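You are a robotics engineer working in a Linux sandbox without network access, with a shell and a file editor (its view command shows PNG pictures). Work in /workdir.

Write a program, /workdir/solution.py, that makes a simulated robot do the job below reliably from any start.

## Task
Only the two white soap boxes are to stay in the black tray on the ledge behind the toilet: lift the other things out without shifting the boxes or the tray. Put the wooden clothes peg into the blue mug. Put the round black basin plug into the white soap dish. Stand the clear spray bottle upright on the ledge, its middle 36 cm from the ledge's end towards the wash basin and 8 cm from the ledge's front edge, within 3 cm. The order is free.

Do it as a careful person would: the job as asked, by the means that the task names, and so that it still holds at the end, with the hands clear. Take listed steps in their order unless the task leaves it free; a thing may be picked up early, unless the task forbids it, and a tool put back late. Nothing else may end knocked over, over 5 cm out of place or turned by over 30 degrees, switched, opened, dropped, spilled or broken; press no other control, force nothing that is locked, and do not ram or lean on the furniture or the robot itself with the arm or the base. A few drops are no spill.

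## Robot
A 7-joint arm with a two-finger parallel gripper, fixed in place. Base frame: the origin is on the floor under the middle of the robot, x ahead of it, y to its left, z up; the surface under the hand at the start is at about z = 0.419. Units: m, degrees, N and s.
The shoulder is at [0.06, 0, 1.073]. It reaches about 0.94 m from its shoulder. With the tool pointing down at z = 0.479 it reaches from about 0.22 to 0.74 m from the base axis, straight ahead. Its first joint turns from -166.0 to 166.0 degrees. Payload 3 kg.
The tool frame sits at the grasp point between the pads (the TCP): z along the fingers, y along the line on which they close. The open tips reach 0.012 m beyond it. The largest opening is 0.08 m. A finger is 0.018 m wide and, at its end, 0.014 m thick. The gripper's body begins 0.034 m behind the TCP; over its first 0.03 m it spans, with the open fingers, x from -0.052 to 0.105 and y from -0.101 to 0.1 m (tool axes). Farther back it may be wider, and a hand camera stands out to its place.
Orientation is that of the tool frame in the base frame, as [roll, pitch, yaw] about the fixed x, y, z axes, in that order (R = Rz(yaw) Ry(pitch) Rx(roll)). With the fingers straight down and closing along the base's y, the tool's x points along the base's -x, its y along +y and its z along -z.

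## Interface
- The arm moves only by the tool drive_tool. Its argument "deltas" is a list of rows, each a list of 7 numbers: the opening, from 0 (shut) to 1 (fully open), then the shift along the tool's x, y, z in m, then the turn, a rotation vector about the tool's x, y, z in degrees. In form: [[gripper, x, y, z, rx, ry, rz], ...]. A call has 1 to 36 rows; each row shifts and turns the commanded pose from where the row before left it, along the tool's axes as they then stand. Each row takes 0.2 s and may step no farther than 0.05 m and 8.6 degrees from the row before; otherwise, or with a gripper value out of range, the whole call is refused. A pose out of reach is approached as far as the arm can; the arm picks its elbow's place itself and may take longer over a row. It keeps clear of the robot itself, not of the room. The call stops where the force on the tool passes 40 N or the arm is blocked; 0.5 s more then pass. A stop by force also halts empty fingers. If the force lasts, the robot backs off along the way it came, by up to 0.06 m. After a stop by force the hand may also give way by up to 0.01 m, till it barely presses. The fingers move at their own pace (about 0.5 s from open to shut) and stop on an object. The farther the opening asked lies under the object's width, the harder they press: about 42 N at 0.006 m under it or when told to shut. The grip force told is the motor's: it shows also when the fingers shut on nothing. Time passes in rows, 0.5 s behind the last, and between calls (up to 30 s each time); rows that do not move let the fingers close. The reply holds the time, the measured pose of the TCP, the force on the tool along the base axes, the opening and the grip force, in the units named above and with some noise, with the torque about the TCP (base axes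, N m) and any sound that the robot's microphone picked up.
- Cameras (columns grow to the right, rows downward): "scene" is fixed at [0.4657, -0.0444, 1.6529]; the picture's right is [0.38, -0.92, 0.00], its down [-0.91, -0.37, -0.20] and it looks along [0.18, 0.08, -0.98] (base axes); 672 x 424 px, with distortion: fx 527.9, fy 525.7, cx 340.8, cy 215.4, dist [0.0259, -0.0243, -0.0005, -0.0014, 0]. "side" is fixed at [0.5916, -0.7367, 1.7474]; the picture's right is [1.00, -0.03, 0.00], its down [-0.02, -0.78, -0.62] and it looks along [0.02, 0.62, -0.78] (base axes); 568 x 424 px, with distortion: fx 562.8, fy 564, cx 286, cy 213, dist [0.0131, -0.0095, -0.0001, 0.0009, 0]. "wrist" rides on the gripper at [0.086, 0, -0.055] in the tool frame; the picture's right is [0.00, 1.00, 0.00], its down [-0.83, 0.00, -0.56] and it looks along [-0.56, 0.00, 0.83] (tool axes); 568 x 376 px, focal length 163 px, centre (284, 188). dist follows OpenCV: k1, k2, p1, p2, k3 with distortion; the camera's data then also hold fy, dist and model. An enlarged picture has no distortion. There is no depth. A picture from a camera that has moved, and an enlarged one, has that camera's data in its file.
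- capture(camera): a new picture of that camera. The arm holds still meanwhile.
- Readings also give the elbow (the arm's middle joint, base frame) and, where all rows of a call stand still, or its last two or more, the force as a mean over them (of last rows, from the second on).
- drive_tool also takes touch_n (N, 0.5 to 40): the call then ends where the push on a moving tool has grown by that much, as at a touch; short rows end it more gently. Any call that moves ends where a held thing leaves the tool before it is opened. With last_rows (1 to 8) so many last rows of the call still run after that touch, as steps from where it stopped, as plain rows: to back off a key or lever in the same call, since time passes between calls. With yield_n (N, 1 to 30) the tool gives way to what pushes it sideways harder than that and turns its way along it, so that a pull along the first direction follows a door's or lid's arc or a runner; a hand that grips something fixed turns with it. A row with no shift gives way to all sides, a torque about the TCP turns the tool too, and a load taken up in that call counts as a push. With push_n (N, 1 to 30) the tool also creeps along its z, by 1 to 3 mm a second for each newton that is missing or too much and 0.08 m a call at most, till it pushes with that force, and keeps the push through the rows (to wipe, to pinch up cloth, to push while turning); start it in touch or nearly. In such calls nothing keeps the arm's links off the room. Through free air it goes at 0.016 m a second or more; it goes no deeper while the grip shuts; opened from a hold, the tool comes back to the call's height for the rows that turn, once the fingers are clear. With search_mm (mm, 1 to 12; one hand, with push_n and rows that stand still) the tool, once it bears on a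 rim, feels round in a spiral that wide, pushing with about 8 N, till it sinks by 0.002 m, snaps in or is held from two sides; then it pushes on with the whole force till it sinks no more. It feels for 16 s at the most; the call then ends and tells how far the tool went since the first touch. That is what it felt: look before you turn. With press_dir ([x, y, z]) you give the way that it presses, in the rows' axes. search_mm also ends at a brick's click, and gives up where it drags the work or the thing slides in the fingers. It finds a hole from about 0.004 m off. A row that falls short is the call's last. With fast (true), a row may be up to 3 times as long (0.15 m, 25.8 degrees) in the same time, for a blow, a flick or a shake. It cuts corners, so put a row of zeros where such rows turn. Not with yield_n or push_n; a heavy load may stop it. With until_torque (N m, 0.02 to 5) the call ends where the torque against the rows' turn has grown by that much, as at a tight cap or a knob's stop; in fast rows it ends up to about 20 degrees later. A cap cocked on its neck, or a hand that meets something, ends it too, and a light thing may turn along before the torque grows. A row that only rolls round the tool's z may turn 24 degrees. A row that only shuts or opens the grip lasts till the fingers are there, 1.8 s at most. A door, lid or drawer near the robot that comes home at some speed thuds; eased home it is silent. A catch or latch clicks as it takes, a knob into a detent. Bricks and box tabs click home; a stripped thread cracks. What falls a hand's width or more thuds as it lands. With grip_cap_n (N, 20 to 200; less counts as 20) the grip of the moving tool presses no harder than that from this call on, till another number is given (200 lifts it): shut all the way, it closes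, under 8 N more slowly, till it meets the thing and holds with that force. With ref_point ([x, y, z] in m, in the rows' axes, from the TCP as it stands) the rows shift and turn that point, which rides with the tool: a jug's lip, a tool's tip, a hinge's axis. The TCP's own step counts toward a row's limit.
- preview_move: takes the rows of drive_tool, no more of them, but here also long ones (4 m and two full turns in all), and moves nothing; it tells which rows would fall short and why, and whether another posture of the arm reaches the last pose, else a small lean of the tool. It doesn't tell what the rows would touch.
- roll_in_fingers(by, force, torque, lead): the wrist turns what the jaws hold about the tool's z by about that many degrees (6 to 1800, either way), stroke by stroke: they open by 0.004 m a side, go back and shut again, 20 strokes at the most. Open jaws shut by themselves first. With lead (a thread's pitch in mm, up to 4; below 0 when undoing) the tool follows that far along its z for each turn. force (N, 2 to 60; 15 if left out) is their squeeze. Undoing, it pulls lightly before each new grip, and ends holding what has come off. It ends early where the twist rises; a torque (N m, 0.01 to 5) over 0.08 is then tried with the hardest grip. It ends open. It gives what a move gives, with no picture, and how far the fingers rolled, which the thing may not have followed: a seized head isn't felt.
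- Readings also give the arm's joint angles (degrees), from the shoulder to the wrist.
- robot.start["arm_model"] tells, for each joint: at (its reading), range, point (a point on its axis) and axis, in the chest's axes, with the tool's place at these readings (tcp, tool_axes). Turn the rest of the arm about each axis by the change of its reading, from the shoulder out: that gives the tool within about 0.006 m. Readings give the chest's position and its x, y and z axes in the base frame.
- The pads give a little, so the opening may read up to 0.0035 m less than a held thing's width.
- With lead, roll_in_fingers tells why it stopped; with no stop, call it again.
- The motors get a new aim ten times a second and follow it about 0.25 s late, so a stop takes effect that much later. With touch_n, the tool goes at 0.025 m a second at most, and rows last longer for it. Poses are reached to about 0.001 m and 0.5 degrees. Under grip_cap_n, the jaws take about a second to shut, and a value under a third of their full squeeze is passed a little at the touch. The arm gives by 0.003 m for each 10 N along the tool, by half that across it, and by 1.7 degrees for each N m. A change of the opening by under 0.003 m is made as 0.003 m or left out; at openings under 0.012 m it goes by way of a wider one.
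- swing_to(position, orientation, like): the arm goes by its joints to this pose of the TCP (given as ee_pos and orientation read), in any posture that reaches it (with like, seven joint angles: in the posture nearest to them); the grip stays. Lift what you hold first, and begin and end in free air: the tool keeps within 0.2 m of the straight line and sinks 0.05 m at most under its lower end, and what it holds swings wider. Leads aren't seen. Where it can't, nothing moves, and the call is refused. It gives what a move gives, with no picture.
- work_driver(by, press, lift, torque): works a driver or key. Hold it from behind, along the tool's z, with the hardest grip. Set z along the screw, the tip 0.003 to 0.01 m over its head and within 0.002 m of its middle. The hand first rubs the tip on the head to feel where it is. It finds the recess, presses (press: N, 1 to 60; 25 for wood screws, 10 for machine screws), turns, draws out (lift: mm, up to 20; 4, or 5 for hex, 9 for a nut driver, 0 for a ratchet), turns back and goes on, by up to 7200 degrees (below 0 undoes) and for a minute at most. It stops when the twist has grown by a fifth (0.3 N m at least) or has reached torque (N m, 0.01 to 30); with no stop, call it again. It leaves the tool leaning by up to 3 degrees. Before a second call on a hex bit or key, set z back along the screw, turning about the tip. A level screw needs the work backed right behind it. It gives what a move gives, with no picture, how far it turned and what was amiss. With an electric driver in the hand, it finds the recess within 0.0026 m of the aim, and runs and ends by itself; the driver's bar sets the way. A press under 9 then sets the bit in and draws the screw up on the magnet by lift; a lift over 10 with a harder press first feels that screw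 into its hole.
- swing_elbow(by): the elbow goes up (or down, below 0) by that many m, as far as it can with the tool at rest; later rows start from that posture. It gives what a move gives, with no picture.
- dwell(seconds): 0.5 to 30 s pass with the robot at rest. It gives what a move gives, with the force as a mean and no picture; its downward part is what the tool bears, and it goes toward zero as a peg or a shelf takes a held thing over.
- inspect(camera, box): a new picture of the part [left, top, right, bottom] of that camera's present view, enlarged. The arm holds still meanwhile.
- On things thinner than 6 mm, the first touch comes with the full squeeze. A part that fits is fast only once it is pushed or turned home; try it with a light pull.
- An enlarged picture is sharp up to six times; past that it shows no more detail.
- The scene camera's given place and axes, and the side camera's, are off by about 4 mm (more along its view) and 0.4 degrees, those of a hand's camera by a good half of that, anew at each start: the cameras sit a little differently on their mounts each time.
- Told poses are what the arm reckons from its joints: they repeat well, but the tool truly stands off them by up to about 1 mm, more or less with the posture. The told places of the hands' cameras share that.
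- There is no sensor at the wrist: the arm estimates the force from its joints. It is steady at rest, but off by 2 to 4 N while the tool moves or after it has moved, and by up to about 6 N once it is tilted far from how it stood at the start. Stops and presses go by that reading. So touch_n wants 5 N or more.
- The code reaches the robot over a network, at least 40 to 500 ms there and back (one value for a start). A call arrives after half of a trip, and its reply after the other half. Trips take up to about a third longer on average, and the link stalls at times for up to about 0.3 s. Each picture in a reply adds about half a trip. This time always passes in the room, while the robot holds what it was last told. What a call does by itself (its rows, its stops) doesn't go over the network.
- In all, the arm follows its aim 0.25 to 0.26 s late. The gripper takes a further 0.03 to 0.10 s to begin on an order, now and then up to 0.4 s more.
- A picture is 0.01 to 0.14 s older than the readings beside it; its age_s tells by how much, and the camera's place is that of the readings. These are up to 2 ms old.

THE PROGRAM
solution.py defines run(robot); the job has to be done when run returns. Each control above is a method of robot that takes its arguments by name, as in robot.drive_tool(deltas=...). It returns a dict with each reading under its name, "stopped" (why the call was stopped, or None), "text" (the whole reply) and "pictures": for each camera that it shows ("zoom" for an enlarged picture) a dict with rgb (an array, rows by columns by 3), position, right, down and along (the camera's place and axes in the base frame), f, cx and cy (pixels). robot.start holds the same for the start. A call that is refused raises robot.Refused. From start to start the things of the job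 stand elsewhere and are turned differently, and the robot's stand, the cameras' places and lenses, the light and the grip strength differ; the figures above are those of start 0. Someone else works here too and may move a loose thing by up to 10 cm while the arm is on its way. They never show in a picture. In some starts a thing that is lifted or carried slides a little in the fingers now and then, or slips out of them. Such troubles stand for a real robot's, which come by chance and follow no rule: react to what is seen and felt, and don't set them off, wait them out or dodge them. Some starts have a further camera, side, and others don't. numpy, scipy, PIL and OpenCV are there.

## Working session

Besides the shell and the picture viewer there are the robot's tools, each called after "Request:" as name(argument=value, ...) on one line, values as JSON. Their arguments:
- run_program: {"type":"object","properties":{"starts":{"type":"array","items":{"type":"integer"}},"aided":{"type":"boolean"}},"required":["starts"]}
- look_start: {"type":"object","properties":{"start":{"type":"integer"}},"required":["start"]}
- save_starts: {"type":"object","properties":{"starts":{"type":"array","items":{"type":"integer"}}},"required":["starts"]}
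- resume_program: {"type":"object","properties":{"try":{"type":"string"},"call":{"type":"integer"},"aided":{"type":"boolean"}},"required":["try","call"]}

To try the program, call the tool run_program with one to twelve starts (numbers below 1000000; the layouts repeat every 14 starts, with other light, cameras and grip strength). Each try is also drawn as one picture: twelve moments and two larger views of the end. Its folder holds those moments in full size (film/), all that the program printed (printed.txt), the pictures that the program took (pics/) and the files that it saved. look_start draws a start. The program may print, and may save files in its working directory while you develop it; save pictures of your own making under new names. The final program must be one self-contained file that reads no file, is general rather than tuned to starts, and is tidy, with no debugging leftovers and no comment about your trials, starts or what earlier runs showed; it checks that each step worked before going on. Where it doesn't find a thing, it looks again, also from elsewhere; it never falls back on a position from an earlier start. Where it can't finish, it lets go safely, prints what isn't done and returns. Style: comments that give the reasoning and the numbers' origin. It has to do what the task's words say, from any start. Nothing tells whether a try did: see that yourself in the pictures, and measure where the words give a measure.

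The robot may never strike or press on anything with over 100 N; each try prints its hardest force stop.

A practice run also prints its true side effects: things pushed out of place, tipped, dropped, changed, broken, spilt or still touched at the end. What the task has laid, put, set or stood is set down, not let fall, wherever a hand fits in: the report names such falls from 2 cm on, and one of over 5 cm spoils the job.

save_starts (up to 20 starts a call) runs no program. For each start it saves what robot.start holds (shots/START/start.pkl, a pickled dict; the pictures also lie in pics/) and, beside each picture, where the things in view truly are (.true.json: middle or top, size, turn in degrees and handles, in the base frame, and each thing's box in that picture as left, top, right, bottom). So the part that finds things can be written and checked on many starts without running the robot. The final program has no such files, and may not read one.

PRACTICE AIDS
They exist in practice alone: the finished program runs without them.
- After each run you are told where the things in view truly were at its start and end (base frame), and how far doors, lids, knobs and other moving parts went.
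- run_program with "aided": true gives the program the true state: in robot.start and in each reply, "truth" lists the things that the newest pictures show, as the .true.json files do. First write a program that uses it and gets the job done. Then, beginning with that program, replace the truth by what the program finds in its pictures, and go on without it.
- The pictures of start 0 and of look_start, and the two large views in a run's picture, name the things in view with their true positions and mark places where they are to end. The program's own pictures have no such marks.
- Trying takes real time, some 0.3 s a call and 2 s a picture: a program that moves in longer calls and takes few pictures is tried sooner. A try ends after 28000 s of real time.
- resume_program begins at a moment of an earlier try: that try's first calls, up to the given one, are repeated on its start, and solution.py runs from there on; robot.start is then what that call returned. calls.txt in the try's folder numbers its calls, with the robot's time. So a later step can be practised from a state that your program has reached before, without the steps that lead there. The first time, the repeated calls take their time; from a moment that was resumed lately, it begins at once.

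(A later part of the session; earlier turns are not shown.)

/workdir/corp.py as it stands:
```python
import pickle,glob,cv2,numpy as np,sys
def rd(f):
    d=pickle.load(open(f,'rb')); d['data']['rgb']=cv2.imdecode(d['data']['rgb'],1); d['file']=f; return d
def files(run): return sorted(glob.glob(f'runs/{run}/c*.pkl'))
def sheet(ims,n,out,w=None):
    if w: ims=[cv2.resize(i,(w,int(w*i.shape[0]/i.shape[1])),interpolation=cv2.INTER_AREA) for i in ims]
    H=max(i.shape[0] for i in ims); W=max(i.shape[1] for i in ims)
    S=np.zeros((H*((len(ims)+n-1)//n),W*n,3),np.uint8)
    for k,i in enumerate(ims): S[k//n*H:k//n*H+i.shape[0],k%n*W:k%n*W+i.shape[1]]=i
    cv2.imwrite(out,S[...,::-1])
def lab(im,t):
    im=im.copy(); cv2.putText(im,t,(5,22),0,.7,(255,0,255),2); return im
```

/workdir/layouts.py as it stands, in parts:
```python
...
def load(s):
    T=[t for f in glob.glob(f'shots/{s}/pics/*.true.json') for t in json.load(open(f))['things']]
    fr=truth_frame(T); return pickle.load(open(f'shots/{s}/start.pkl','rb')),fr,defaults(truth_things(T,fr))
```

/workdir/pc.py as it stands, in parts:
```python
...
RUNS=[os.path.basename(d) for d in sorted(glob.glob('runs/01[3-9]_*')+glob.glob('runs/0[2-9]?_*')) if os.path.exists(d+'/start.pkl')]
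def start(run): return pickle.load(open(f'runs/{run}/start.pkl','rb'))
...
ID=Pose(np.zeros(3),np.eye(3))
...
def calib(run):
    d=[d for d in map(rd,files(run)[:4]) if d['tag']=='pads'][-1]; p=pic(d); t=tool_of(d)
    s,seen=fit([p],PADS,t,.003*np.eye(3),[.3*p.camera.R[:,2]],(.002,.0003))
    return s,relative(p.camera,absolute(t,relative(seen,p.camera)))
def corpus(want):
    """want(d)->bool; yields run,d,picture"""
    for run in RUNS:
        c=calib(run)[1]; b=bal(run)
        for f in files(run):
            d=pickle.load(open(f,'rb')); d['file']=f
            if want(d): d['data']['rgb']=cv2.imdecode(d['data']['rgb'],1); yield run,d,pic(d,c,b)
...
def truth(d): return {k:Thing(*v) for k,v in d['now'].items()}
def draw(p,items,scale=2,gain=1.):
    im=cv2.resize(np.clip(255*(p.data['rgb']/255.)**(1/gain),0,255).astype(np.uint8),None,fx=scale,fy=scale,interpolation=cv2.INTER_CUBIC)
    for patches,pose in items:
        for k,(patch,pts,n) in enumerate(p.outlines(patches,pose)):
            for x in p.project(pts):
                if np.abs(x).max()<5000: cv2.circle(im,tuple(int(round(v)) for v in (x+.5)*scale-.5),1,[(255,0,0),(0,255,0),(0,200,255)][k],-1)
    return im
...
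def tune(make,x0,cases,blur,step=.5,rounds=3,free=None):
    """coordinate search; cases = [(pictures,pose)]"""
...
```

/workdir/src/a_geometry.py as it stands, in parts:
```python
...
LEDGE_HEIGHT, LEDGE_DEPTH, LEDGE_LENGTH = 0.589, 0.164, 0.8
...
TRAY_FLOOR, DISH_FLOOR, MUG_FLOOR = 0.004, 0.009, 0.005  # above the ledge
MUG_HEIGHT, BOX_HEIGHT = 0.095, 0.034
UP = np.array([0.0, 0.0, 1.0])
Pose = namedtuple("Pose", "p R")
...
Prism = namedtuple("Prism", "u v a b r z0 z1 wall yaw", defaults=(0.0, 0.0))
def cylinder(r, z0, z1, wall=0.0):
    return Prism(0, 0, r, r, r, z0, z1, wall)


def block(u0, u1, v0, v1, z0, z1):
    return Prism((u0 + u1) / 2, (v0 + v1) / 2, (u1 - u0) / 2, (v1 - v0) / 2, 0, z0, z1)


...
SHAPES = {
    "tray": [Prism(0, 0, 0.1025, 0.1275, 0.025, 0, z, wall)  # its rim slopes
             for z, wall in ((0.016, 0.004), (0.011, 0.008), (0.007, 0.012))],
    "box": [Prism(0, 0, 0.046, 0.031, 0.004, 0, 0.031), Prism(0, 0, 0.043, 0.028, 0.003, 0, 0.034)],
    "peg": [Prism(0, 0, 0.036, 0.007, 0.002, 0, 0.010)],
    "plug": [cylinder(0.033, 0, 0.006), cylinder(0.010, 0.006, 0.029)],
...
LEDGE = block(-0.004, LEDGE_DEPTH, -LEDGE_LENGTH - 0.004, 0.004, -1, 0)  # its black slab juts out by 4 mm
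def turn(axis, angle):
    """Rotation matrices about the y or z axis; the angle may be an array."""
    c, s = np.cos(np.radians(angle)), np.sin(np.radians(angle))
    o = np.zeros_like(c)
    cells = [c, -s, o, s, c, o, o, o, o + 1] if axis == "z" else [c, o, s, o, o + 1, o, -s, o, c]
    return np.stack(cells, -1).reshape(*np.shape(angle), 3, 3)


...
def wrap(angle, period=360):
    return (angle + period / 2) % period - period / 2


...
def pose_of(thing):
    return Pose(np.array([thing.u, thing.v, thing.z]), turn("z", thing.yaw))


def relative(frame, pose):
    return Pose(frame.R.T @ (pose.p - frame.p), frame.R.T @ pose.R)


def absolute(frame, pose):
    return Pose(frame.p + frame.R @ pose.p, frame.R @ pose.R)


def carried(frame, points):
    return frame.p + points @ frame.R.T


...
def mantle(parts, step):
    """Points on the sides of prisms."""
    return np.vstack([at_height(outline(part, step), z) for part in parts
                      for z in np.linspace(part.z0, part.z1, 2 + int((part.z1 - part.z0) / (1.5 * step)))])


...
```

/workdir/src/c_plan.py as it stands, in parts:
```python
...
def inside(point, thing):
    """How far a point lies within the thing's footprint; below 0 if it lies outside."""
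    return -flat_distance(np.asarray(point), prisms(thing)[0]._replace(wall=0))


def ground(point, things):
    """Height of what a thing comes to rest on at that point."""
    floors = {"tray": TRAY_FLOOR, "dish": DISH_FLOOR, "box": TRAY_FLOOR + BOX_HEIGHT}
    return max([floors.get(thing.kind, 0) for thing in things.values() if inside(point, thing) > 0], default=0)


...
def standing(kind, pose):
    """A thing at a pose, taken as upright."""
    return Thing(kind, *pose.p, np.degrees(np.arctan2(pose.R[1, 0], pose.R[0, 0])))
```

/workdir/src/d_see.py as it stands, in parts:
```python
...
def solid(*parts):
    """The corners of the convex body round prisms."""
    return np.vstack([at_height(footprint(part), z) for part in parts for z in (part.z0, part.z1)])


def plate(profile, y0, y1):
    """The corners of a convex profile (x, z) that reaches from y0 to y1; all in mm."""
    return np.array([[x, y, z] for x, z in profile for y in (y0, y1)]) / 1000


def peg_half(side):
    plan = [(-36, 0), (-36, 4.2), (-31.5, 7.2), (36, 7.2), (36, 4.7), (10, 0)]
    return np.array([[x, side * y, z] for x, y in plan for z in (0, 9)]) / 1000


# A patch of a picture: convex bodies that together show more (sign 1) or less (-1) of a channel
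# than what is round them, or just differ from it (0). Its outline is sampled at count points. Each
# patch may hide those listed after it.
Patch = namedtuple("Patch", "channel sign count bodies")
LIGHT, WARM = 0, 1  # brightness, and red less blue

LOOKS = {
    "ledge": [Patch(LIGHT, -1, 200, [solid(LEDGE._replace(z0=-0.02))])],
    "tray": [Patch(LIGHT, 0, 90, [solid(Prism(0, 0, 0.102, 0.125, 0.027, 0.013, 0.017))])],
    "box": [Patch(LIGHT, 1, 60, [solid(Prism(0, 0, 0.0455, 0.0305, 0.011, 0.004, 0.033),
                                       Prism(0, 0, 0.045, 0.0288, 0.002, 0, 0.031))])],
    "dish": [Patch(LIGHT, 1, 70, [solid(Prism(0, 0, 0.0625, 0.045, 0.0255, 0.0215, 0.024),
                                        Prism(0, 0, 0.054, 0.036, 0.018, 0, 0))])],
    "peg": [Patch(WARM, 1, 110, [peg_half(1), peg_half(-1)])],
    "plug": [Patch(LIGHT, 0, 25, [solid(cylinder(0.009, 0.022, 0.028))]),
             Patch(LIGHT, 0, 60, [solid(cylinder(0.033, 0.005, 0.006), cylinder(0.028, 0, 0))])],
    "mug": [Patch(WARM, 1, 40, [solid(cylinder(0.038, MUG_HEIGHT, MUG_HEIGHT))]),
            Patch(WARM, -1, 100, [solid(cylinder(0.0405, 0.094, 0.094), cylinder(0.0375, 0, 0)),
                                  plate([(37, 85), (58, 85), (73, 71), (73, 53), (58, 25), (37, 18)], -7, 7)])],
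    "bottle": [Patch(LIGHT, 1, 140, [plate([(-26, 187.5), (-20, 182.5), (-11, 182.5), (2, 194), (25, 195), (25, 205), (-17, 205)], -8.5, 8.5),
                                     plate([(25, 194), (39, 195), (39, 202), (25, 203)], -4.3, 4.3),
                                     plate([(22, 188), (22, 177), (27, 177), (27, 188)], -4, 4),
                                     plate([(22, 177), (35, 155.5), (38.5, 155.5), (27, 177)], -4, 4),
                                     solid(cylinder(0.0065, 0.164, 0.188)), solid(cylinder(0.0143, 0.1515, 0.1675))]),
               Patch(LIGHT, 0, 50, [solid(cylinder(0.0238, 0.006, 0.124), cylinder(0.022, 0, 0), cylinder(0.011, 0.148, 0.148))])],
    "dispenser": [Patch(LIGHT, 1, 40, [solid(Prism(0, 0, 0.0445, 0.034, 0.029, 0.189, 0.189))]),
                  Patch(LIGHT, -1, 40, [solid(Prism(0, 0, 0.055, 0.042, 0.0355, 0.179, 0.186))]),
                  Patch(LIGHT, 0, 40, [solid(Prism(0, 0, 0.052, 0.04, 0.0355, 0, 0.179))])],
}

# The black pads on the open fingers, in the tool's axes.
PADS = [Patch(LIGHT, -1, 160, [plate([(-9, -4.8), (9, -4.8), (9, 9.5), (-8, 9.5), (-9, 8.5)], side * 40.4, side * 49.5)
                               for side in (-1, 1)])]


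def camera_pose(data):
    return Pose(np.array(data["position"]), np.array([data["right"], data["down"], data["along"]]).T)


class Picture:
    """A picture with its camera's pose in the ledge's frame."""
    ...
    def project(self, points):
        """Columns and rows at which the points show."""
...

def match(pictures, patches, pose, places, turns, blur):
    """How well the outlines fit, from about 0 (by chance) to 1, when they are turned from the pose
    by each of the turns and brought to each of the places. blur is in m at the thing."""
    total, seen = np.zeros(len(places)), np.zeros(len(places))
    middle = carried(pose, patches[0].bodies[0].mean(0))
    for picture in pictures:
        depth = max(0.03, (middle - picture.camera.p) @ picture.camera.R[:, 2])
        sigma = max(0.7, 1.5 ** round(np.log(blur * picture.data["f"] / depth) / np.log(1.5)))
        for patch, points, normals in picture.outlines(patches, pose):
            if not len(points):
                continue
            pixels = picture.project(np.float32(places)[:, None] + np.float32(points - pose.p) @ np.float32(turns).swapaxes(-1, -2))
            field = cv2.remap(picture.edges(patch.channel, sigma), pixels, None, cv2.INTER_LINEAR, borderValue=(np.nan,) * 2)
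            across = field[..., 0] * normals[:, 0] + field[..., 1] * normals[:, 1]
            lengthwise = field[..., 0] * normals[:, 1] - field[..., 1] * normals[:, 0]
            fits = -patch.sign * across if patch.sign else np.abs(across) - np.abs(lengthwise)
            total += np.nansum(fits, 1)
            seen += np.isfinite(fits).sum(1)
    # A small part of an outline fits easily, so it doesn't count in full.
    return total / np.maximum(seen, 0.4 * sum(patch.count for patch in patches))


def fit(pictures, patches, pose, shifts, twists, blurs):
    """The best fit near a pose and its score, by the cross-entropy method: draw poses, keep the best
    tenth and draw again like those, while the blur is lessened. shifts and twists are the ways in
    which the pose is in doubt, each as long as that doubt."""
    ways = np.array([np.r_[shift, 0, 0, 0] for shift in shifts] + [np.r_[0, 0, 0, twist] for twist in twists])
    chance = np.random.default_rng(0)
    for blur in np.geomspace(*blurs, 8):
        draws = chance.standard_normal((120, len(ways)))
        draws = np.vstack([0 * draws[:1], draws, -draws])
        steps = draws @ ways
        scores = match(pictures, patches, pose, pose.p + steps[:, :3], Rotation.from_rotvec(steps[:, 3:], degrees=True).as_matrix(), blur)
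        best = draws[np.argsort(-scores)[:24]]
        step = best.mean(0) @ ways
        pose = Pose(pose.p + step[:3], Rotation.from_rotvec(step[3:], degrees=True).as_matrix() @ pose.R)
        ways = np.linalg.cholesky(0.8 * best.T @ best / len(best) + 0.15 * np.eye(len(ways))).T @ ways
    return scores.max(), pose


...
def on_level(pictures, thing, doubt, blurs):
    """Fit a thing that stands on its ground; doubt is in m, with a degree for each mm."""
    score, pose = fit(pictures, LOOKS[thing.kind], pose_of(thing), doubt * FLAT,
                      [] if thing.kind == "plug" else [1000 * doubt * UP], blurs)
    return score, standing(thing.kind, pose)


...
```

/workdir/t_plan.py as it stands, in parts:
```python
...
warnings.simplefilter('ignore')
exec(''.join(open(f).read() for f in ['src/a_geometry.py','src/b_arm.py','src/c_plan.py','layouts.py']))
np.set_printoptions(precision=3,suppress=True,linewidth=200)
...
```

```bash
cd /workdir && python - <<'EOF'
s=open('src/d_see.py').read()
old=s[s.index("def peg_half(side):"):s.index("def camera_pose(")]
new='''def peg_half(side):
    plan = [(-36, 0), (-36, 4.2), (-30.5, 7), (36, 7), (36, 4.6), (8, 0)]
    return np.array([[x, side * y, z] for x, y in plan for z in (1, 9.5)]) / 1000


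# A patch of a picture: convex bodies that together show more (sign 1) or less (-1) of a channel
# than what is round them, or just differ from it (0). Its outline is sampled at count points. Each
# patch may hide those listed after it.
Patch = namedtuple("Patch", "channel sign count bodies")
LIGHT, WARM = 0, 1  # brightness, and red less blue

SPRAY_HEAD = [
    plate([(-26, 189), (-24, 182), (-11.5, 182), (2, 193), (27, 194), (27, 205), (-14.5, 205)], -7.5, 7.5),
    plate([(27, 194), (38, 195), (38, 202), (27, 203)], -4, 4),  # nozzle
    plate([(18, 193), (18, 176.5), (26, 176.5), (26, 193)], -5, 5),  # trigger
    plate([(18, 176.5), (33, 156), (38, 156), (26, 176.5)], -5, 5),
    solid(cylinder(0.0082, 0.164, 0.192)), solid(cylinder(0.0143, 0.152, 0.167))]  # neck and collar
LOOKS = {
    "ledge": [Patch(LIGHT, -1, 200, [solid(LEDGE._replace(z0=-0.02))])],
    "tray": [Patch(LIGHT, 0, 90, [solid(Prism(0, 0, 0.102, 0.125, 0.027, 0.013, 0.017))])],
    "box": [Patch(LIGHT, 1, 60, [solid(Prism(0, 0, 0.0457, 0.031, 0.008, 0.007, 0.030),
                                       Prism(0, 0, 0.0435, 0.027, 0.002, 0, 0.0335))])],
    "dish": [Patch(LIGHT, 1, 70, [solid(Prism(0, 0, 0.0625, 0.045, 0.026, 0.020, 0.0235),
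                                        Prism(0, 0, 0.051, 0.036, 0.018, 0, 0))])],
    "peg": [Patch(WARM, 1, 110, [peg_half(1), peg_half(-1)])],
    "plug": [Patch(LIGHT, 0, 25, [solid(cylinder(0.0092, 0.022, 0.028))]),
             Patch(LIGHT, 0, 60, [solid(cylinder(0.0332, 0.0058, 0.0058), cylinder(0.024, 0, 0))])],
    "mug": [Patch(WARM, 1, 40, [solid(cylinder(0.0378, 0.0945, 0.0945))]),  # it is white inside
            Patch(WARM, -1, 100, [solid(cylinder(0.0405, 0.0945, 0.0945), cylinder(0.038, 0, 0)),
                                  plate([(37, 85), (58, 85), (73, 71), (73, 53), (58, 25), (37, 18)], -7, 7)])],
    "bottle": [Patch(LIGHT, 1, 140, SPRAY_HEAD),
               Patch(LIGHT, 0, 50, [solid(cylinder(0.021, 0, 0), cylinder(0.0238, 0.006, 0.124), cylinder(0.0105, 0.148, 0.148))])],
    "dispenser": [Patch(LIGHT, 1, 40, [solid(Prism(0, 0, 0.0445, 0.034, 0.029, 0.189, 0.189))]),  # its lid
                  Patch(LIGHT, -1, 40, [solid(Prism(0, 0, 0.055, 0.042, 0.0355, 0.179, 0.186))]),  # the black ring
                  Patch(LIGHT, 0, 40, [solid(Prism(0, 0, 0.052, 0.04, 0.0355, 0, 0.179))])],
}

# The black pads on the open fingers, in the tool's axes.
PADS = [Patch(LIGHT, -1, 160, [plate([(-8.5, -4.6), (8.5, -4.6), (8.5, 10.7), (-7.5, 10.7), (-8.5, 9.7)], side * 40.6, side * 50)
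                               for side in (-1, 1)])]


'''
s=s.replace(old,new)
open('src/d_see.py','w').write(s)
EOF
cat > t1.py <<'EOF'
from pc import *
E={}
CAL=pickle.load(open('v/cal0.pkl','rb'))|pickle.load(open('v/cal1.pkl','rb'))
D=np.array([np.r_[calib(r)[0],CAL[r][:3]-calib(r)[1].p*1000] for r in RUNS[:10]]); print('pads',D.mean(0),D.std(0))
rng=np.random.default_rng(1)
for run,d,p in corpus(lambda d:d['tag'].startswith('track')):
    k=d['tag'][6:]; t=truth(d)[k]; t0=t._replace(u=t.u+rng.normal()*.0015,v=t.v+rng.normal()*.0015,yaw=t.yaw+rng.normal())
    s,f=on_level([p],t0,.003,(.002,.0005)); w=CAL[run][6:8]
    far=[on_level([p],t._replace(u=t.u+a,v=t.v+b),.003,(.002,.0005))[0] for a,b in [(.025,0),(0,-.025)]]
    E.setdefault(k,[]).append([s,max(far),1000*(f.u-t.u)-w[0],1000*(f.v-t.v)-w[1],wrap(f.yaw-t.yaw)])
for k,e in E.items(): e=np.array(e); print(k,len(e),'min score %.2f'%e[:,0].min(),'mean',e.mean(0),'sd',e.std(0),'max',np.abs(e).max(0))
print(np.array(E['plug'])[:,2].reshape(-1,7).mean(0), np.array(E['plug'])[:,0].reshape(-1,7).mean(0))
EOF
time python t1.py
```

```text
pads [ 0.53 -0.27  0.23 -0.01] [0.04 0.82 0.82 0.52]
peg 79 min score 0.49 mean [ 0.78  0.71  0.42 -0.3  -0.04] sd [0.06 0.14 1.25 0.73 0.26] max [0.82 0.82 4.52 2.25 0.71]
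mug 18 min score 0.38 mean [ 0.58  0.45 -0.28  0.07 -0.41] sd [0.1  0.22 0.83 0.87 2.09] max [0.67 0.66 1.4  1.7  5.97]
plug 70 min score 0.23 mean [ 0.46  0.3   0.21  0.08 -0.35] sd [0.08 0.18 1.51 0.51 0.94] max [0.59 0.59 2.9  1.32 2.47]
dish 20 min score 0.35 mean [ 0.52  0.36 -0.06 -0.47  0.08] sd [0.09 0.14 0.82 1.25 0.77] max [0.7  0.64 2.16 3.32 3.17]
bottle 70 min score 0.22 mean [ 0.39  0.34  0.96  0.24 -0.41] sd [0.06 0.1  1.32 0.78 2.07] max [0.48 0.47 4.64 1.85 6.32]
[0.01 0.23 0.03 0.08 0.01 0.37 0.77] [0.55 0.5  0.51 0.5  0.46 0.39 0.33]
real	0m21.062s
user	0m20.620s
sys	0m0.592s
```

```bash
cd /workdir && python - <<'EOF'
s=open('src/d_see.py').read()
old=s[s.index("def fit(pictures"):]
new='''def fit(pictures, patches, pose, doubts, blur):
    """The best fit near a pose and its score, by the cross-entropy method: draw poses, keep the best
    tenth and draw again like those, while the blur is lessened to a quarter. Each of the doubts is a
    shift and a rotation vector by which the pose may be off."""
    doubts, chance = np.array(doubts), np.random.default_rng(0)
    for blur in np.geomspace(blur, blur / 4, 8):
        draws = chance.standard_normal((120, len(doubts)))
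        draws = np.vstack([0 * draws[:1], draws, -draws])
        steps = draws @ doubts
        turns = Rotation.from_rotvec(steps[:, 3:], degrees=True).as_matrix()
        scores = match(pictures, patches, pose, pose.p + steps[:, :3], turns, blur)
        best = draws[np.argsort(-scores, kind="stable")[:24]]
        step = best.mean(0) @ doubts
        pose = Pose(pose.p + step[:3], Rotation.from_rotvec(step[3:], degrees=True).as_matrix() @ pose.R)
        doubts = np.linalg.cholesky(0.8 * best.T @ best / len(best) + 0.15 * np.eye(len(doubts))).T @ doubts
    return scores.max(), pose


def level(shift, angle):
    """The doubts about the pose of something that stands level."""
    return [[shift, 0, 0, 0, 0, 0], [0, shift, 0, 0, 0, 0], [0, 0, 0, 0, 0, angle]]


def grid(us, vs):
    return np.array(list(product(us, vs, [0.0])))


def best_of(fits):
    return max(fits, key=lambda pair: pair[0])


# The yaws to try: as many as look different, in steps that move the outline by 12 mm at most.
YAWS = {"tray": range(-20, 21, 5), "box": range(0, 180, 12), "dish": range(0, 180, 10), "peg": range(0, 360, 15),
        "plug": [0], "mug": range(0, 360, 12), "bottle": range(0, 360, 15), "dispenser": range(0, 180, 15)}
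SEEN = 0.25


def search(pictures, kind, things):
    """The best fit of a kind of thing anywhere on the ledge, and its score. The outlines are worked
    out anew for each square of 10 cm, in the wide picture that was taken nearest to it."""
    square = grid(*[np.linspace(-0.048, 0.048, 17)] * 2)
    rough = []
    for middle in grid((0.02, 0.12), np.arange(-LEDGE_LENGTH + 0.05, 0, 0.1)):
        picture = min(pictures, key=lambda each: (round(each.data["f"]), abs(each.camera.p[1] - middle[1])))
        places = middle + square
        places[:, 2] = ground(places, things)
        vacant = (places[:, 2] <= TRAY_FLOOR) | (kind in ("peg", "plug"))
        for yaw in YAWS[kind]:
            scores = vacant * match([picture], LOOKS[kind], Pose(middle, turn("z", yaw)), places, np.eye(3), 0.003)
            rough.append((scores.max(), Pose(places[scores.argmax()], turn("z", yaw))))
    rough.sort(key=lambda pair: -pair[0])
    score, pose = best_of(fit(pictures, LOOKS[kind], pose, level(0.003, 4), 0.003) for _, pose in rough[:5])
    return score, standing(kind, pose)


def shows_peg(picture, mug):
    """Whether wood shows in the mug's opening. The peg may lean in there at any angle."""
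    opening = cv2.convexHull(picture.project(carried(pose_of(mug), solid(cylinder(0.033, 0.0945, 0.0945)))))
    within = cv2.fillConvexPoly(np.zeros_like(picture.hidden), opening.astype(np.int32), 1) > 0
    light, warm = (cv2.GaussianBlur(channel, (0, 0), 1)[within] for channel in picture.channels)
    return np.sum(warm > 0.35 * light + 4) / cv2.contourArea(opening)


class Eyes:
    def __init__(self, robot, arm):
        self.robot, self.arm = robot, arm
        self.wide = robot.start["pictures"]["wrist"]
        self.mount = relative(arm.pose, camera_pose(self.wide))
        self.correction = Pose(np.zeros(3), np.eye(3))  # of the hand camera's told pose
        # Most of the room is grey, which tells the camera's colour cast.
        self.balance = np.median((self.wide["rgb"][..., 0] + 1.0) / (self.wide["rgb"][..., 2] + 1.0))

    def take(self, points=None):
        """A picture from the hand's camera, enlarged to the points if any are given."""
        if points is None:
            data = self.robot.capture(camera="wrist")["pictures"]["wrist"]
        else:
            size = np.array(self.wide["rgb"].shape[1::-1])
            pixels = np.clip(Picture(self.wide, absolute(self.arm.pose, self.mount)).project(points), 0, size)
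            low, high = pixels.min(0), pixels.max(0)
            half = size / 2 * np.clip(((high - low) / size).max(), 1 / 6, 1)  # it is sharp up to six times
            middle = np.clip((low + high) / 2, half, size - half)
            box = np.r_[middle - half, middle + half].round().astype(int).tolist()
            data = self.robot.inspect(camera="wrist", box=box)["pictures"]["zoom"]
        return Picture(data, absolute(relative(self.arm.frame, camera_pose(data)), self.correction), self.balance)


def spot_ledge(shots):
    """The ledge's frame in the base's to within a centimetre or two, and its score. It is sought at
    all headings, wherever the robot would stand before it and could reach it."""
    pictures = [Picture(data, camera_pose(data)) for data in shots]
    stands = grid(np.arange(-0.85, -0.45, 0.015), np.arange(-0.65, 0.15, 0.02))
    rough = []
    for yaw in range(-90, 91, 3):
        R = turn("z", yaw)
        places = LEDGE_HEIGHT * UP - stands @ R.T
        scores = match(pictures, LOOKS["ledge"], Pose(places.mean(0), R), places, np.eye(3), 0.01)
        rough.append((scores.max(), Pose(places[scores.argmax()], R)))
    rough.sort(key=lambda pair: -pair[0])
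    return best_of(fit(pictures, LOOKS["ledge"], pose, level(0.015, 2), 0.012) for _, pose in rough[:5])


def around(kind, pose, margin):
    """Points that take in a thing at a pose, with a margin."""
    return (carried(pose, mantle(SHAPES[kind], 0.03))[:, None] + margin * np.vstack([np.eye(3), -np.eye(3)])).reshape(-1, 3)
'''
s=s.replace(old,new)
open('src/d_see.py','w').write(s)
s=open('src/c_plan.py').read()
s=s.replace('''def ground(point, things):
    """Height of what a thing comes to rest on at that point."""
    floors = {"tray": TRAY_FLOOR, "dish": DISH_FLOOR, "box": TRAY_FLOOR + BOX_HEIGHT}
    return max([floors.get(thing.kind, 0) for thing in things.values() if inside(point, thing) > 0], default=0)
''','''def ground(points, things):
    """Height of what a thing comes to rest on at the points."""
    floors = {"tray": TRAY_FLOOR, "dish": DISH_FLOOR, "box": TRAY_FLOOR + BOX_HEIGHT}
    heights = [floors.get(thing.kind, 0) * (inside(points, thing) > 0) for thing in things.values()]
    return np.max(heights, 0, initial=0)
''')
open('src/c_plan.py','w').write(s)
s=open('pc.py').read()
s=s.replace("fit([p],PADS,t,.003*np.eye(3),[.3*p.camera.R[:,2]],(.002,.0003))","fit([p],PADS,t,[*.003*np.eye(6)[:3],np.r_[0,0,0,.3*p.camera.R[:,2]]],.0016)")
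open('pc.py','w').write(s)
EOF
cat > t5.py <<'EOF'
from pc import *
from layouts import json
exec(open('layouts.py').read())
import sys
L=[(s,)+load(s)[:2] for s in range(20)]+[(r,start(r),Pose(*rd(files(r)[0])['tframe'])) for r in RUNS]
for s,st,fr in L[int(sys.argv[1])::2]:
    t=time.time(); o=[]
    for cams in (list(st['pictures']),['scene','wrist']):
        sc_,f=spot_ledge([st['pictures'][c] for c in cams]); e=standing('',relative(fr,f)); o.append('%.2f du %.0f dv %.0f yaw %.1f'%(sc_,1000*e.u,1000*e.v,e.yaw))
        if len(st['pictures'])==2: break
    print(s,' | '.join(o),'t %.1f'%(time.time()-t),flush=True)
EOF
(python t5.py 0 > v/t2a.txt 2>&1 &  python t5.py 1 > v/t2b.txt 2>&1; wait); cat v/t2a.txt v/t2b.txt
```

```text
0 0.42 du -4 dv -230 yaw 0.2 | 0.39 du -5 dv -231 yaw -0.2 t 4.0
2 0.47 du 2 dv -229 yaw 0.2 | 0.48 du 4 dv -254 yaw 0.1 t 4.4
4 0.28 du 8 dv 0 yaw -0.5 | 0.28 du -13 dv -246 yaw 0.0 t 4.1
6 0.41 du -2 dv -235 yaw -0.0 | 0.39 du 0 dv -1 yaw -0.2 t 3.9
8 0.47 du 0 dv -226 yaw 0.1 | 0.49 du -1 dv -12 yaw 0.1 t 4.2
10 0.39 du -5 dv -216 yaw 0.6 | 0.45 du -6 dv -253 yaw 0.3 t 4.0
12 0.47 du -1 dv -2 yaw 0.0 | 0.49 du -1 dv -2 yaw 0.0 t 3.8
14 0.27 du -1 dv -4 yaw -0.2 | 0.37 du -0 dv -3 yaw -0.3 t 3.9
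16 0.48 du -1 dv -241 yaw 0.1 | 0.48 du -1 dv 1 yaw -0.0 t 3.9
18 0.41 du -4 dv -235 yaw 0.1 | 0.37 du -4 dv -238 yaw 0.1 t 4.2
013_start29 0.52 du -4 dv -233 yaw 0.1 | 0.50 du -5 dv -233 yaw 0.2 t 4.0
013_start33 0.39 du -1 dv -229 yaw 0.2 | 0.36 du -0 dv -228 yaw 0.1 t 3.8
013_start35 0.33 du 0 dv -223 yaw -0.2 | 0.37 du -3 dv -224 yaw 0.1 t 4.1
013_start37 0.38 du -1 dv -238 yaw -0.0 | 0.41 du -1121 dv 190 yaw 89.6 t 3.5
013_start39 0.25 du -3 dv -232 yaw -0.1 | 0.22 du -22 dv 4 yaw 2.8 t 3.5
1 0.43 du -3 dv -236 yaw 0.2 | 0.48 du -3 dv -6 yaw -0.0 t 4.2
3 0.29 du -1 dv -232 yaw 0.3 | 0.31 du -617 dv 270 yaw 89.8 t 4.1
5 0.41 du 5 dv -8 yaw -0.4 | 0.46 du 2 dv -234 yaw -0.4 t 4.0
7 0.40 du -6 dv -226 yaw 0.2 | 0.46 du -6 dv -85 yaw -0.2 t 4.1
9 0.51 du -1 dv -224 yaw -0.1 | 0.66 du -3 dv -235 yaw 0.0 t 4.0
11 0.48 du -6 dv 0 yaw -0.0 | 0.48 du -7 dv -259 yaw 0.0 t 3.9
13 0.25 du -4 dv -5 yaw 0.8 | 0.31 du -1 dv -9 yaw 0.5 t 4.1
15 0.42 du -380 dv -1165 yaw -88.8 | 0.51 du -6 dv -7 yaw -0.2 t 4.1
17 0.38 du 8 dv -3 yaw -0.3 | 0.35 du 4 dv -243 yaw 0.1 t 4.0
19 0.35 du 1 dv -235 yaw -0.0 | 0.31 du -8 dv -85 yaw 0.2 t 4.3
013_start32 0.36 du -1080 dv 85 yaw 90.3 | 0.30 du 11 dv -5 yaw -0.6 t 3.9
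013_start34 0.45 du -1 dv -232 yaw -0.1 | 0.43 du -2 dv -247 yaw 0.1 t 3.8
013_start36 0.39 du -1 dv -229 yaw -0.2 | 0.38 du 1 dv 1 yaw -0.3 t 3.5
013_start38 0.31 du 9 dv 1 yaw -1.0 | 0.34 du 8 dv 0 yaw 0.2 t 3.6
013_start41 0.34 du 1 dv 121 yaw 0.4 | 0.35 du 5 dv -94 yaw 0.1 t 3.5
```

```bash
cd /workdir && cat > t1.py <<'EOF'
from pc import *
import json
exec(open('layouts.py').read())
ims=[]
for s in (0,3,9,13):
    st,fr,T=load(s)
    for c in ('scene','wrist','side'):
        d=st['pictures'][c]; p=Picture(d,relative(fr,camera_pose(d)))
        ims.append(draw(p,[(LOOKS['ledge'],ID),([Patch(0,1,150,[solid(Prism(-.33,-.475,.22,.18,.1,-.19,-.165))])],ID)],1,1.3))
sheet(ims,3,'v/a.png')
print([(t['name'],relative(fr,Pose(np.array(t.get('centre',t.get('top'))),np.eye(3))).p,t.get('size')) for f in glob.glob('shots/13/pics/*.true.json') for t in json.load(open(f))['things'] if 'toilet' in t['name']])
EOF
python t1.py
```

```text
[('toilet ledge', array([ 0.08, -0.46,  0.  ]), [0.34, 0.14]), ('toilet ledge', array([ 0.08, -0.46,  0.  ]), [0.34, 0.14]), ('toilet ledge', array([ 0.08, -0.46,  0.  ]), [0.34, 0.14])]
```

View /workdir/v/a.png

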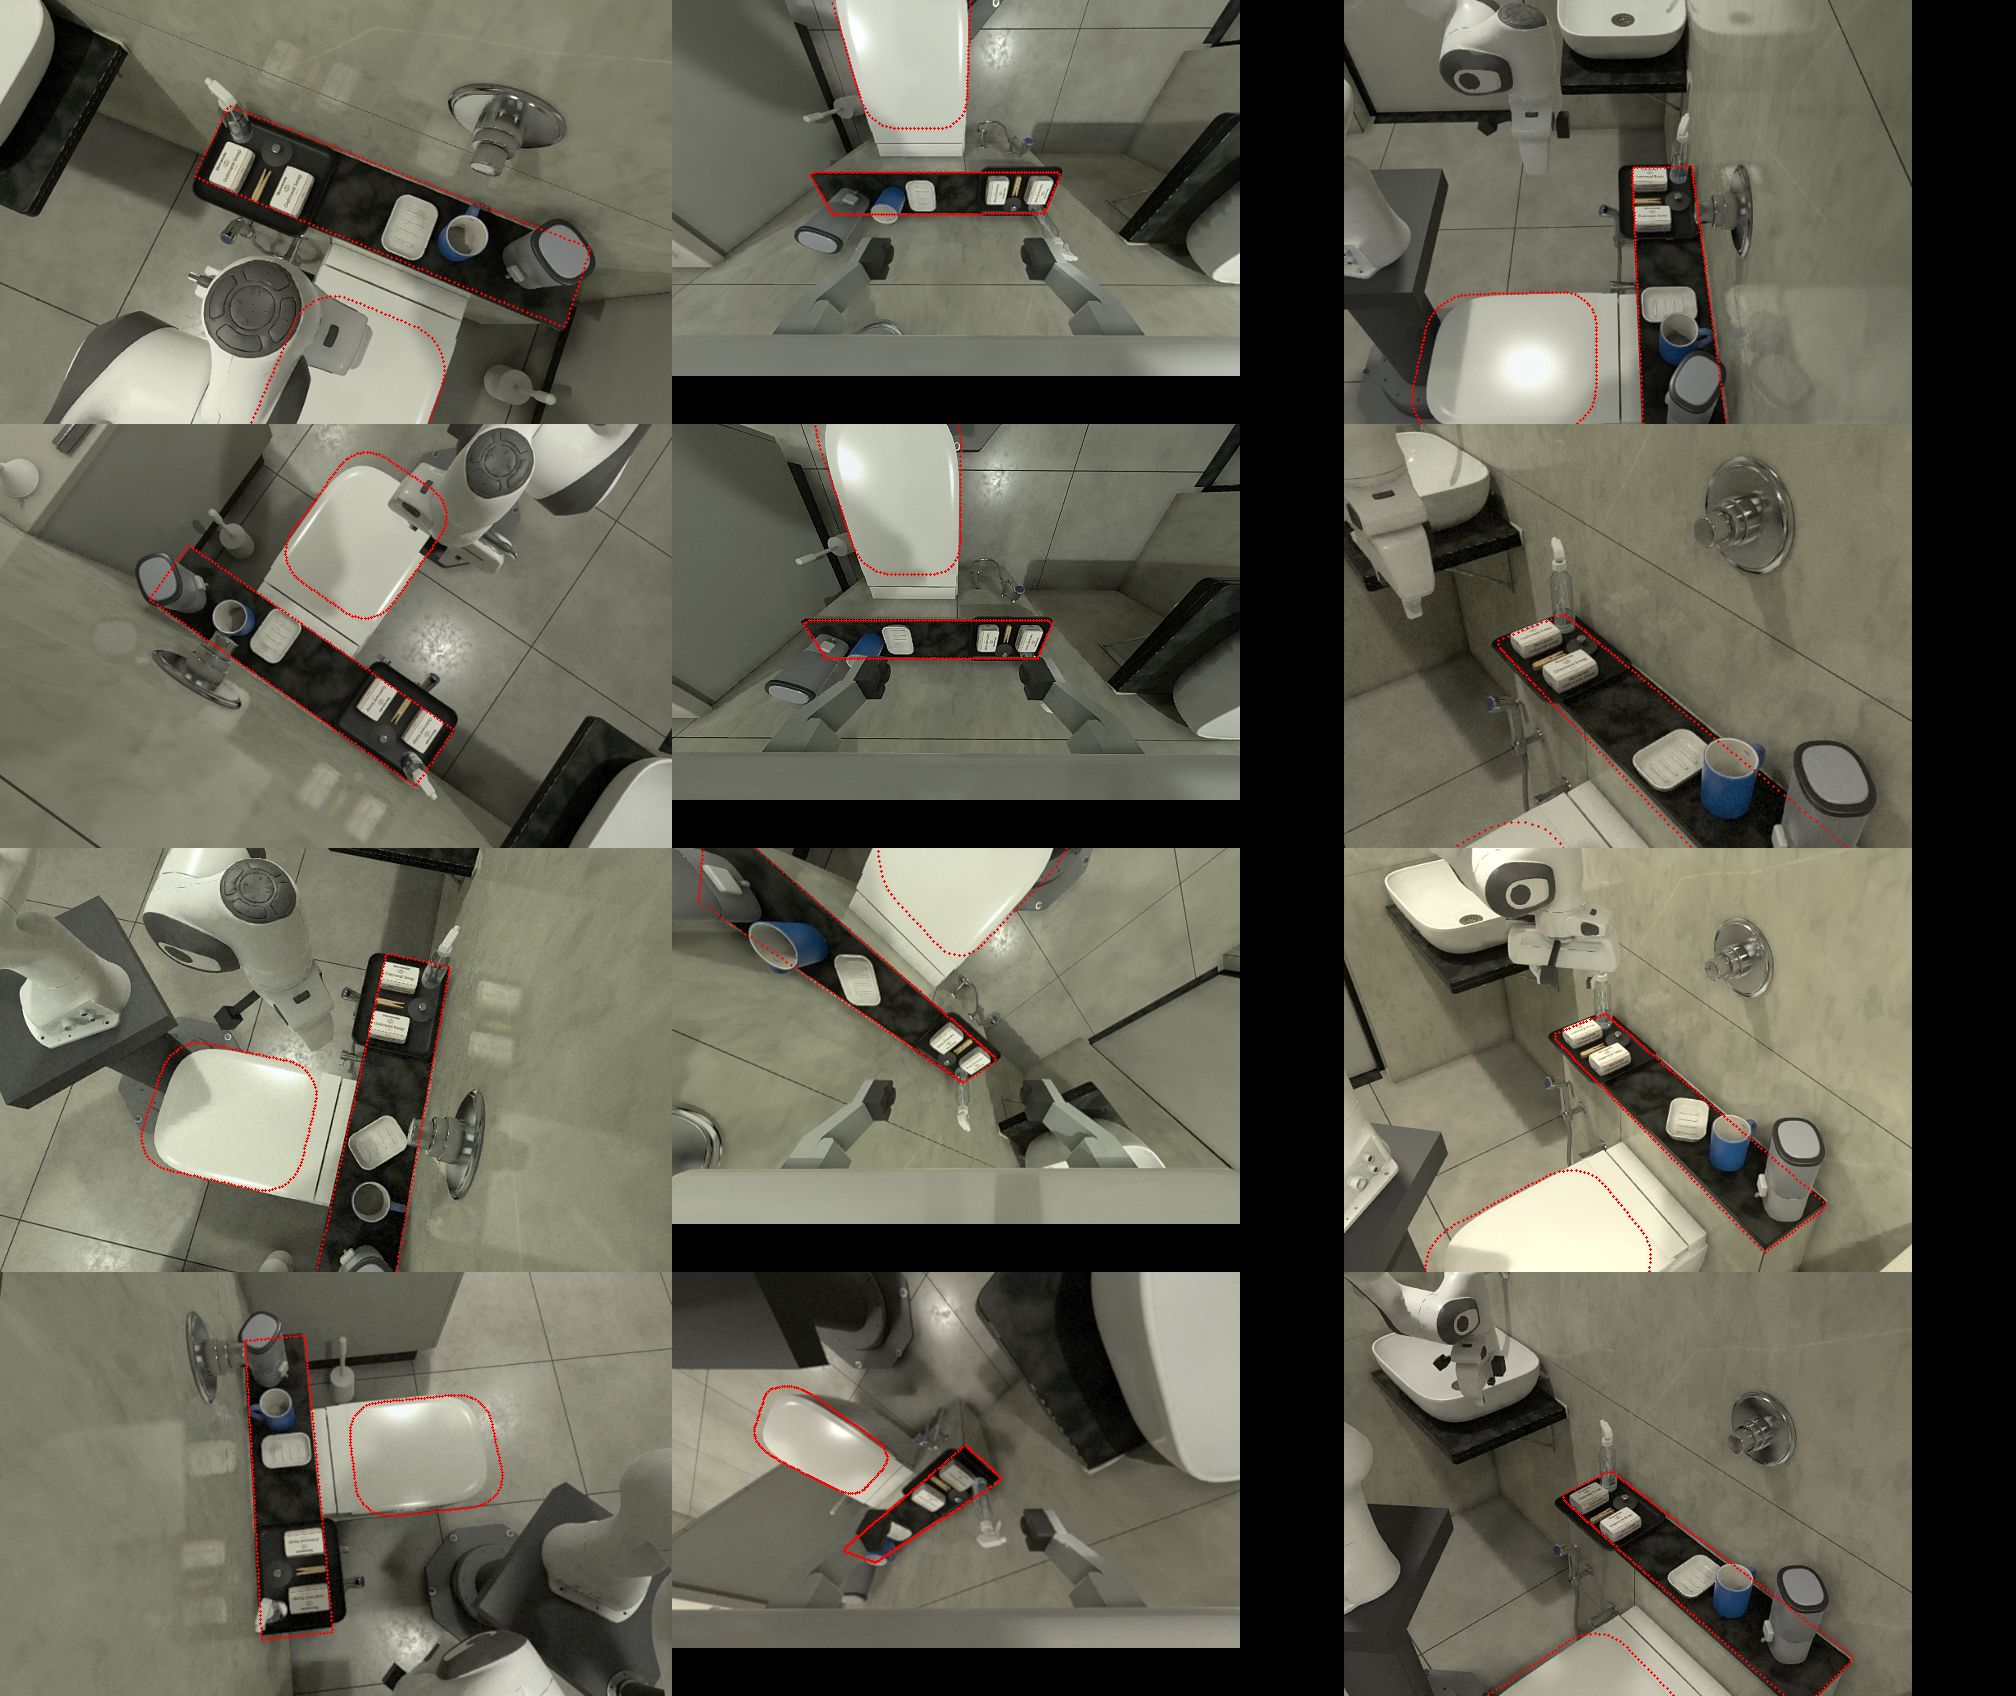

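```bash
cd /workdir && cat > t1.py <<'EOF'
from pc import *
import json
exec(open('layouts.py').read())
M=.001
make=lambda u0,v,b,r,z0,z1,b1,u1:[Patch(0,1,150,[solid(Prism((u0*M-.1)/2,v*M,(-u0*M-.1)/2,b*M,r*M,z0*M,z1*M),block(-.2,u1*M,(v-b1)*M,(v+b1)*M,z0*M,z1*M))])]
cases=[]
for s in range(0,20,2):
    st,fr,T=load(s); cases.append(([Picture(d,relative(fr,camera_pose(d))) for d in st['pictures'].values()],ID))
x=[-520,-475,175,120,-200,-165,175,-10]
for blur,step in((.008,8),(.004,4)):
    x,b=tune(make,x,cases,blur,step=step,rounds=2); print(x,b)
EOF
time python t1.py
```

```text
[-520. -475.  175.  124. -176. -165.  171.   -6.] 0.6202830548495608
[-520. -475.  175.  124. -176. -167.  171.   -2.] 0.5150739099824507
real	0m1.961s
user	0m2.018s
sys	0m0.128s
```

```bash
cd /workdir && python - <<'EOF'
s=open('src/d_see.py').read()
s=s.replace('''    "ledge": [Patch(LIGHT, -1, 200, [solid(LEDGE._replace(z0=-0.02))])],
''','')
s=s.replace('''# The black pads on the open fingers''','''# The ledge's black slab. Only its short ends tell where it lies along the wall, so the rough search
# also takes in the white toilet.
SLAB = [Patch(LIGHT, -1, 200, [solid(LEDGE._replace(z0=-0.02))])]
TOILET = [Patch(LIGHT, 1, 150, [solid(Prism(-0.31, -0.475, 0.21, 0.175, 0.124, -0.176, -0.166),
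                                      block(-0.2, 0, -0.646, -0.304, -0.176, -0.166))])]

# The black pads on the open fingers''')
s=s.replace('''def match(pictures, patches, pose, places, turns, blur):''','''def match(pictures, patches, pose, places, turns, blur, share=0.4):''')
s=s.replace('''    # A small part of an outline fits easily, so it doesn't count in full.
    return total / np.maximum(seen, 0.4 * sum(patch.count for patch in patches))''','''    # A small part of an outline fits easily, so less than that share of one doesn't count in full.
    return total / np.maximum(seen, share * sum(patch.count for patch in patches))''')
s=s.replace("def fit(pictures, patches, pose, doubts, blur):","def fit(pictures, patches, pose, doubts, blur, share=0.4):").replace("pose.p + steps[:, :3], turns, blur)","pose.p + steps[:, :3], turns, blur, share)")
s=s.replace('''match(pictures, LOOKS["ledge"], Pose(places.mean(0), R), places, np.eye(3), 0.01)''','''match(pictures, SLAB + TOILET, Pose(places.mean(0), R), places, np.eye(3), 0.012, len(shots))''')
s=s.replace('''fit(pictures, LOOKS["ledge"], pose, level(0.015, 2), 0.012)''','''fit(pictures, SLAB + TOILET, pose, level(0.015, 2), 0.016, len(shots))''')
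open('src/d_see.py','w').write(s)
EOF
sed -i "s/for cams in (list(st\['pictures'\]),\['scene','wrist'\]):/for cams in (list(st['pictures']),['scene','wrist'],['scene'],['wrist']):/" t5.py
(python t5.py 0 > v/t2a.txt 2>&1 &  python t5.py 1 > v/t2b.txt 2>&1; wait); cat v/t2a.txt v/t2b.txt | sed 's/ du//g;s/ dv//g;s/ yaw//g'
```

```text
0 0.34 -5 1 0.2 | 0.36 -6 0 0.1 | 0.37 -5 -3 -0.4 | 0.47 -1 1 0.0 t 8.5
2 0.34 1 2 0.1 | 0.40 4 3 -0.1 | 0.42 5 6 -0.2 | 0.43 4 0 0.1 t 9.0
4 0.30 6 -2 -0.3 | 0.37 -15 -3 0.2 | 0.49 -14 -1 0.1 | 0.40 3 -5 -0.3 t 8.1
6 0.42 1 -2 -0.4 | 0.46 1 0 -0.4 | 0.48 -1 -1 -0.0 | 0.51 -4 3 -0.1 t 8.7
8 0.39 1 -10 -0.1 | 0.46 -0 -9 0.1 | 0.59 1 9 0.0 | 0.57 -1 -10 -0.1 t 8.1
10 0.37 -6 5 0.4 | 0.43 -1 -0 -0.4 | 0.44 -4 4 -0.1 | 0.51 -5 -3 0.2 t 8.1
12 0.40 -0 -1 -0.1 | 0.47 0 -1 -0.1 | 0.46 -1 -3 -0.0 | 0.50 1 -0 -0.2 t 9.3
14 0.36 3 -4 -0.6 | 0.41 1 -3 -0.6 | 0.50 -1 -3 -0.0 | 0.46 -8 -1 -0.3 t 8.6
16 0.38 -1 -2 0.0 | 0.42 -1 -1 0.0 | 0.46 -2 1 0.1 | 0.44 -1 -5 -0.0 t 8.5
18 0.31 0 -3 -0.4 | 0.37 1 -2 -0.4 | 0.42 2 -3 -0.3 | 0.42 -21 6 1.2 t 9.2
013_start29 0.45 -1 -1 -0.2 | 0.49 -0 -1 -0.2 | 0.53 -4 -2 0.2 | 0.51 4 -1 -0.7 t 8.5
013_start33 0.32 3 -2 -0.4 | 0.38 2 -1 -0.3 | 0.41 2 -3 -0.0 | 0.50 -13 5 0.8 t 8.9
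013_start35 0.28 3 -1 -0.3 | 0.35 -3 2 0.2 | 0.38 3 -1 -0.1 | 0.53 -15 6 1.0 t 9.8
013_start37 0.30 -1 -2 -0.1 | 0.35 -6 -1 0.1 | 0.45 -6 -0 -0.3 | 0.39 1 -3 -0.2 t 9.0
013_start39 0.27 1 -2 -0.6 | 0.29 -16 5 1.0 | 0.47 6 6 0.3 | 0.49 -10 -1 0.1 t 9.2
1 0.36 -1 -7 -0.1 | 0.45 -3 -6 0.0 | 0.51 -2 -7 -0.0 | 0.40 -8 -5 0.3 t 9.0
3 0.26 2 -3 -0.5 | 0.35 2 -3 -0.5 | 0.44 0 3 0.1 | 0.51 -11 -1 0.1 t 9.1
5 0.39 4 -8 -0.3 | 0.35 3 -7 -0.3 | 0.42 2 -1 -0.3 | 0.36 8 -12 -0.8 t 8.5
7 0.34 -6 1 0.1 | 0.40 -5 1 -0.2 | 0.48 -6 4 -0.3 | 0.43 -7 -2 0.2 t 9.2
9 0.35 -0 -3 -0.1 | 0.41 -1 -4 -0.1 | 0.47 1 -6 -0.4 | 0.36 -2 -3 0.1 t 9.0
11 0.44 -4 2 -0.2 | 0.43 -3 2 -0.4 | 0.45 -4 -0 -0.2 | 0.45 -4 4 -0.3 t 8.9
13 0.32 -6 -7 -0.3 | 0.38 -2 -8 0.4 | 0.50 1 -11 0.3 | 0.47 -4 -4 -0.4 t 9.7
15 0.35 -3 -7 -0.3 | 0.43 -5 -5 -0.3 | 0.50 -5 -6 -0.3 | 0.39 -7 -4 0.1 t 9.7
17 0.44 9 -4 -0.5 | 0.40 10 -7 -0.7 | 0.50 9 -9 -0.3 | 0.53 -6 0 0.2 t 8.6
19 0.31 -3 4 0.1 | 0.39 -6 4 0.0 | 0.44 -6 4 -0.3 | 0.49 4 3 -0.3 t 9.0
013_start32 0.29 10 -5 -0.7 | 0.34 11 -4 -0.7 | 0.55 9 -8 -0.4 | 0.45 -10 4 0.2 t 9.2
013_start34 0.32 0 -0 -0.2 | 0.37 -1 1 -0.2 | 0.43 -3 -3 0.2 | 0.39 0 2 -0.5 t 9.2
013_start36 0.38 -0 -2 -0.2 | 0.43 -1 -1 -0.2 | 0.51 1 1 -0.2 | 0.52 -12 -1 0.2 t 9.5
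013_start38 0.33 4 -2 -0.2 | 0.40 7 -1 0.1 | 0.53 8 1 0.3 | 0.46 -1 -2 0.2 t 8.9
013_start41 0.38 2 -3 0.2 | 0.37 -5 3 0.8 | 0.42 6 -2 0.0 | 0.51 -8 5 0.8 t 8.8
```

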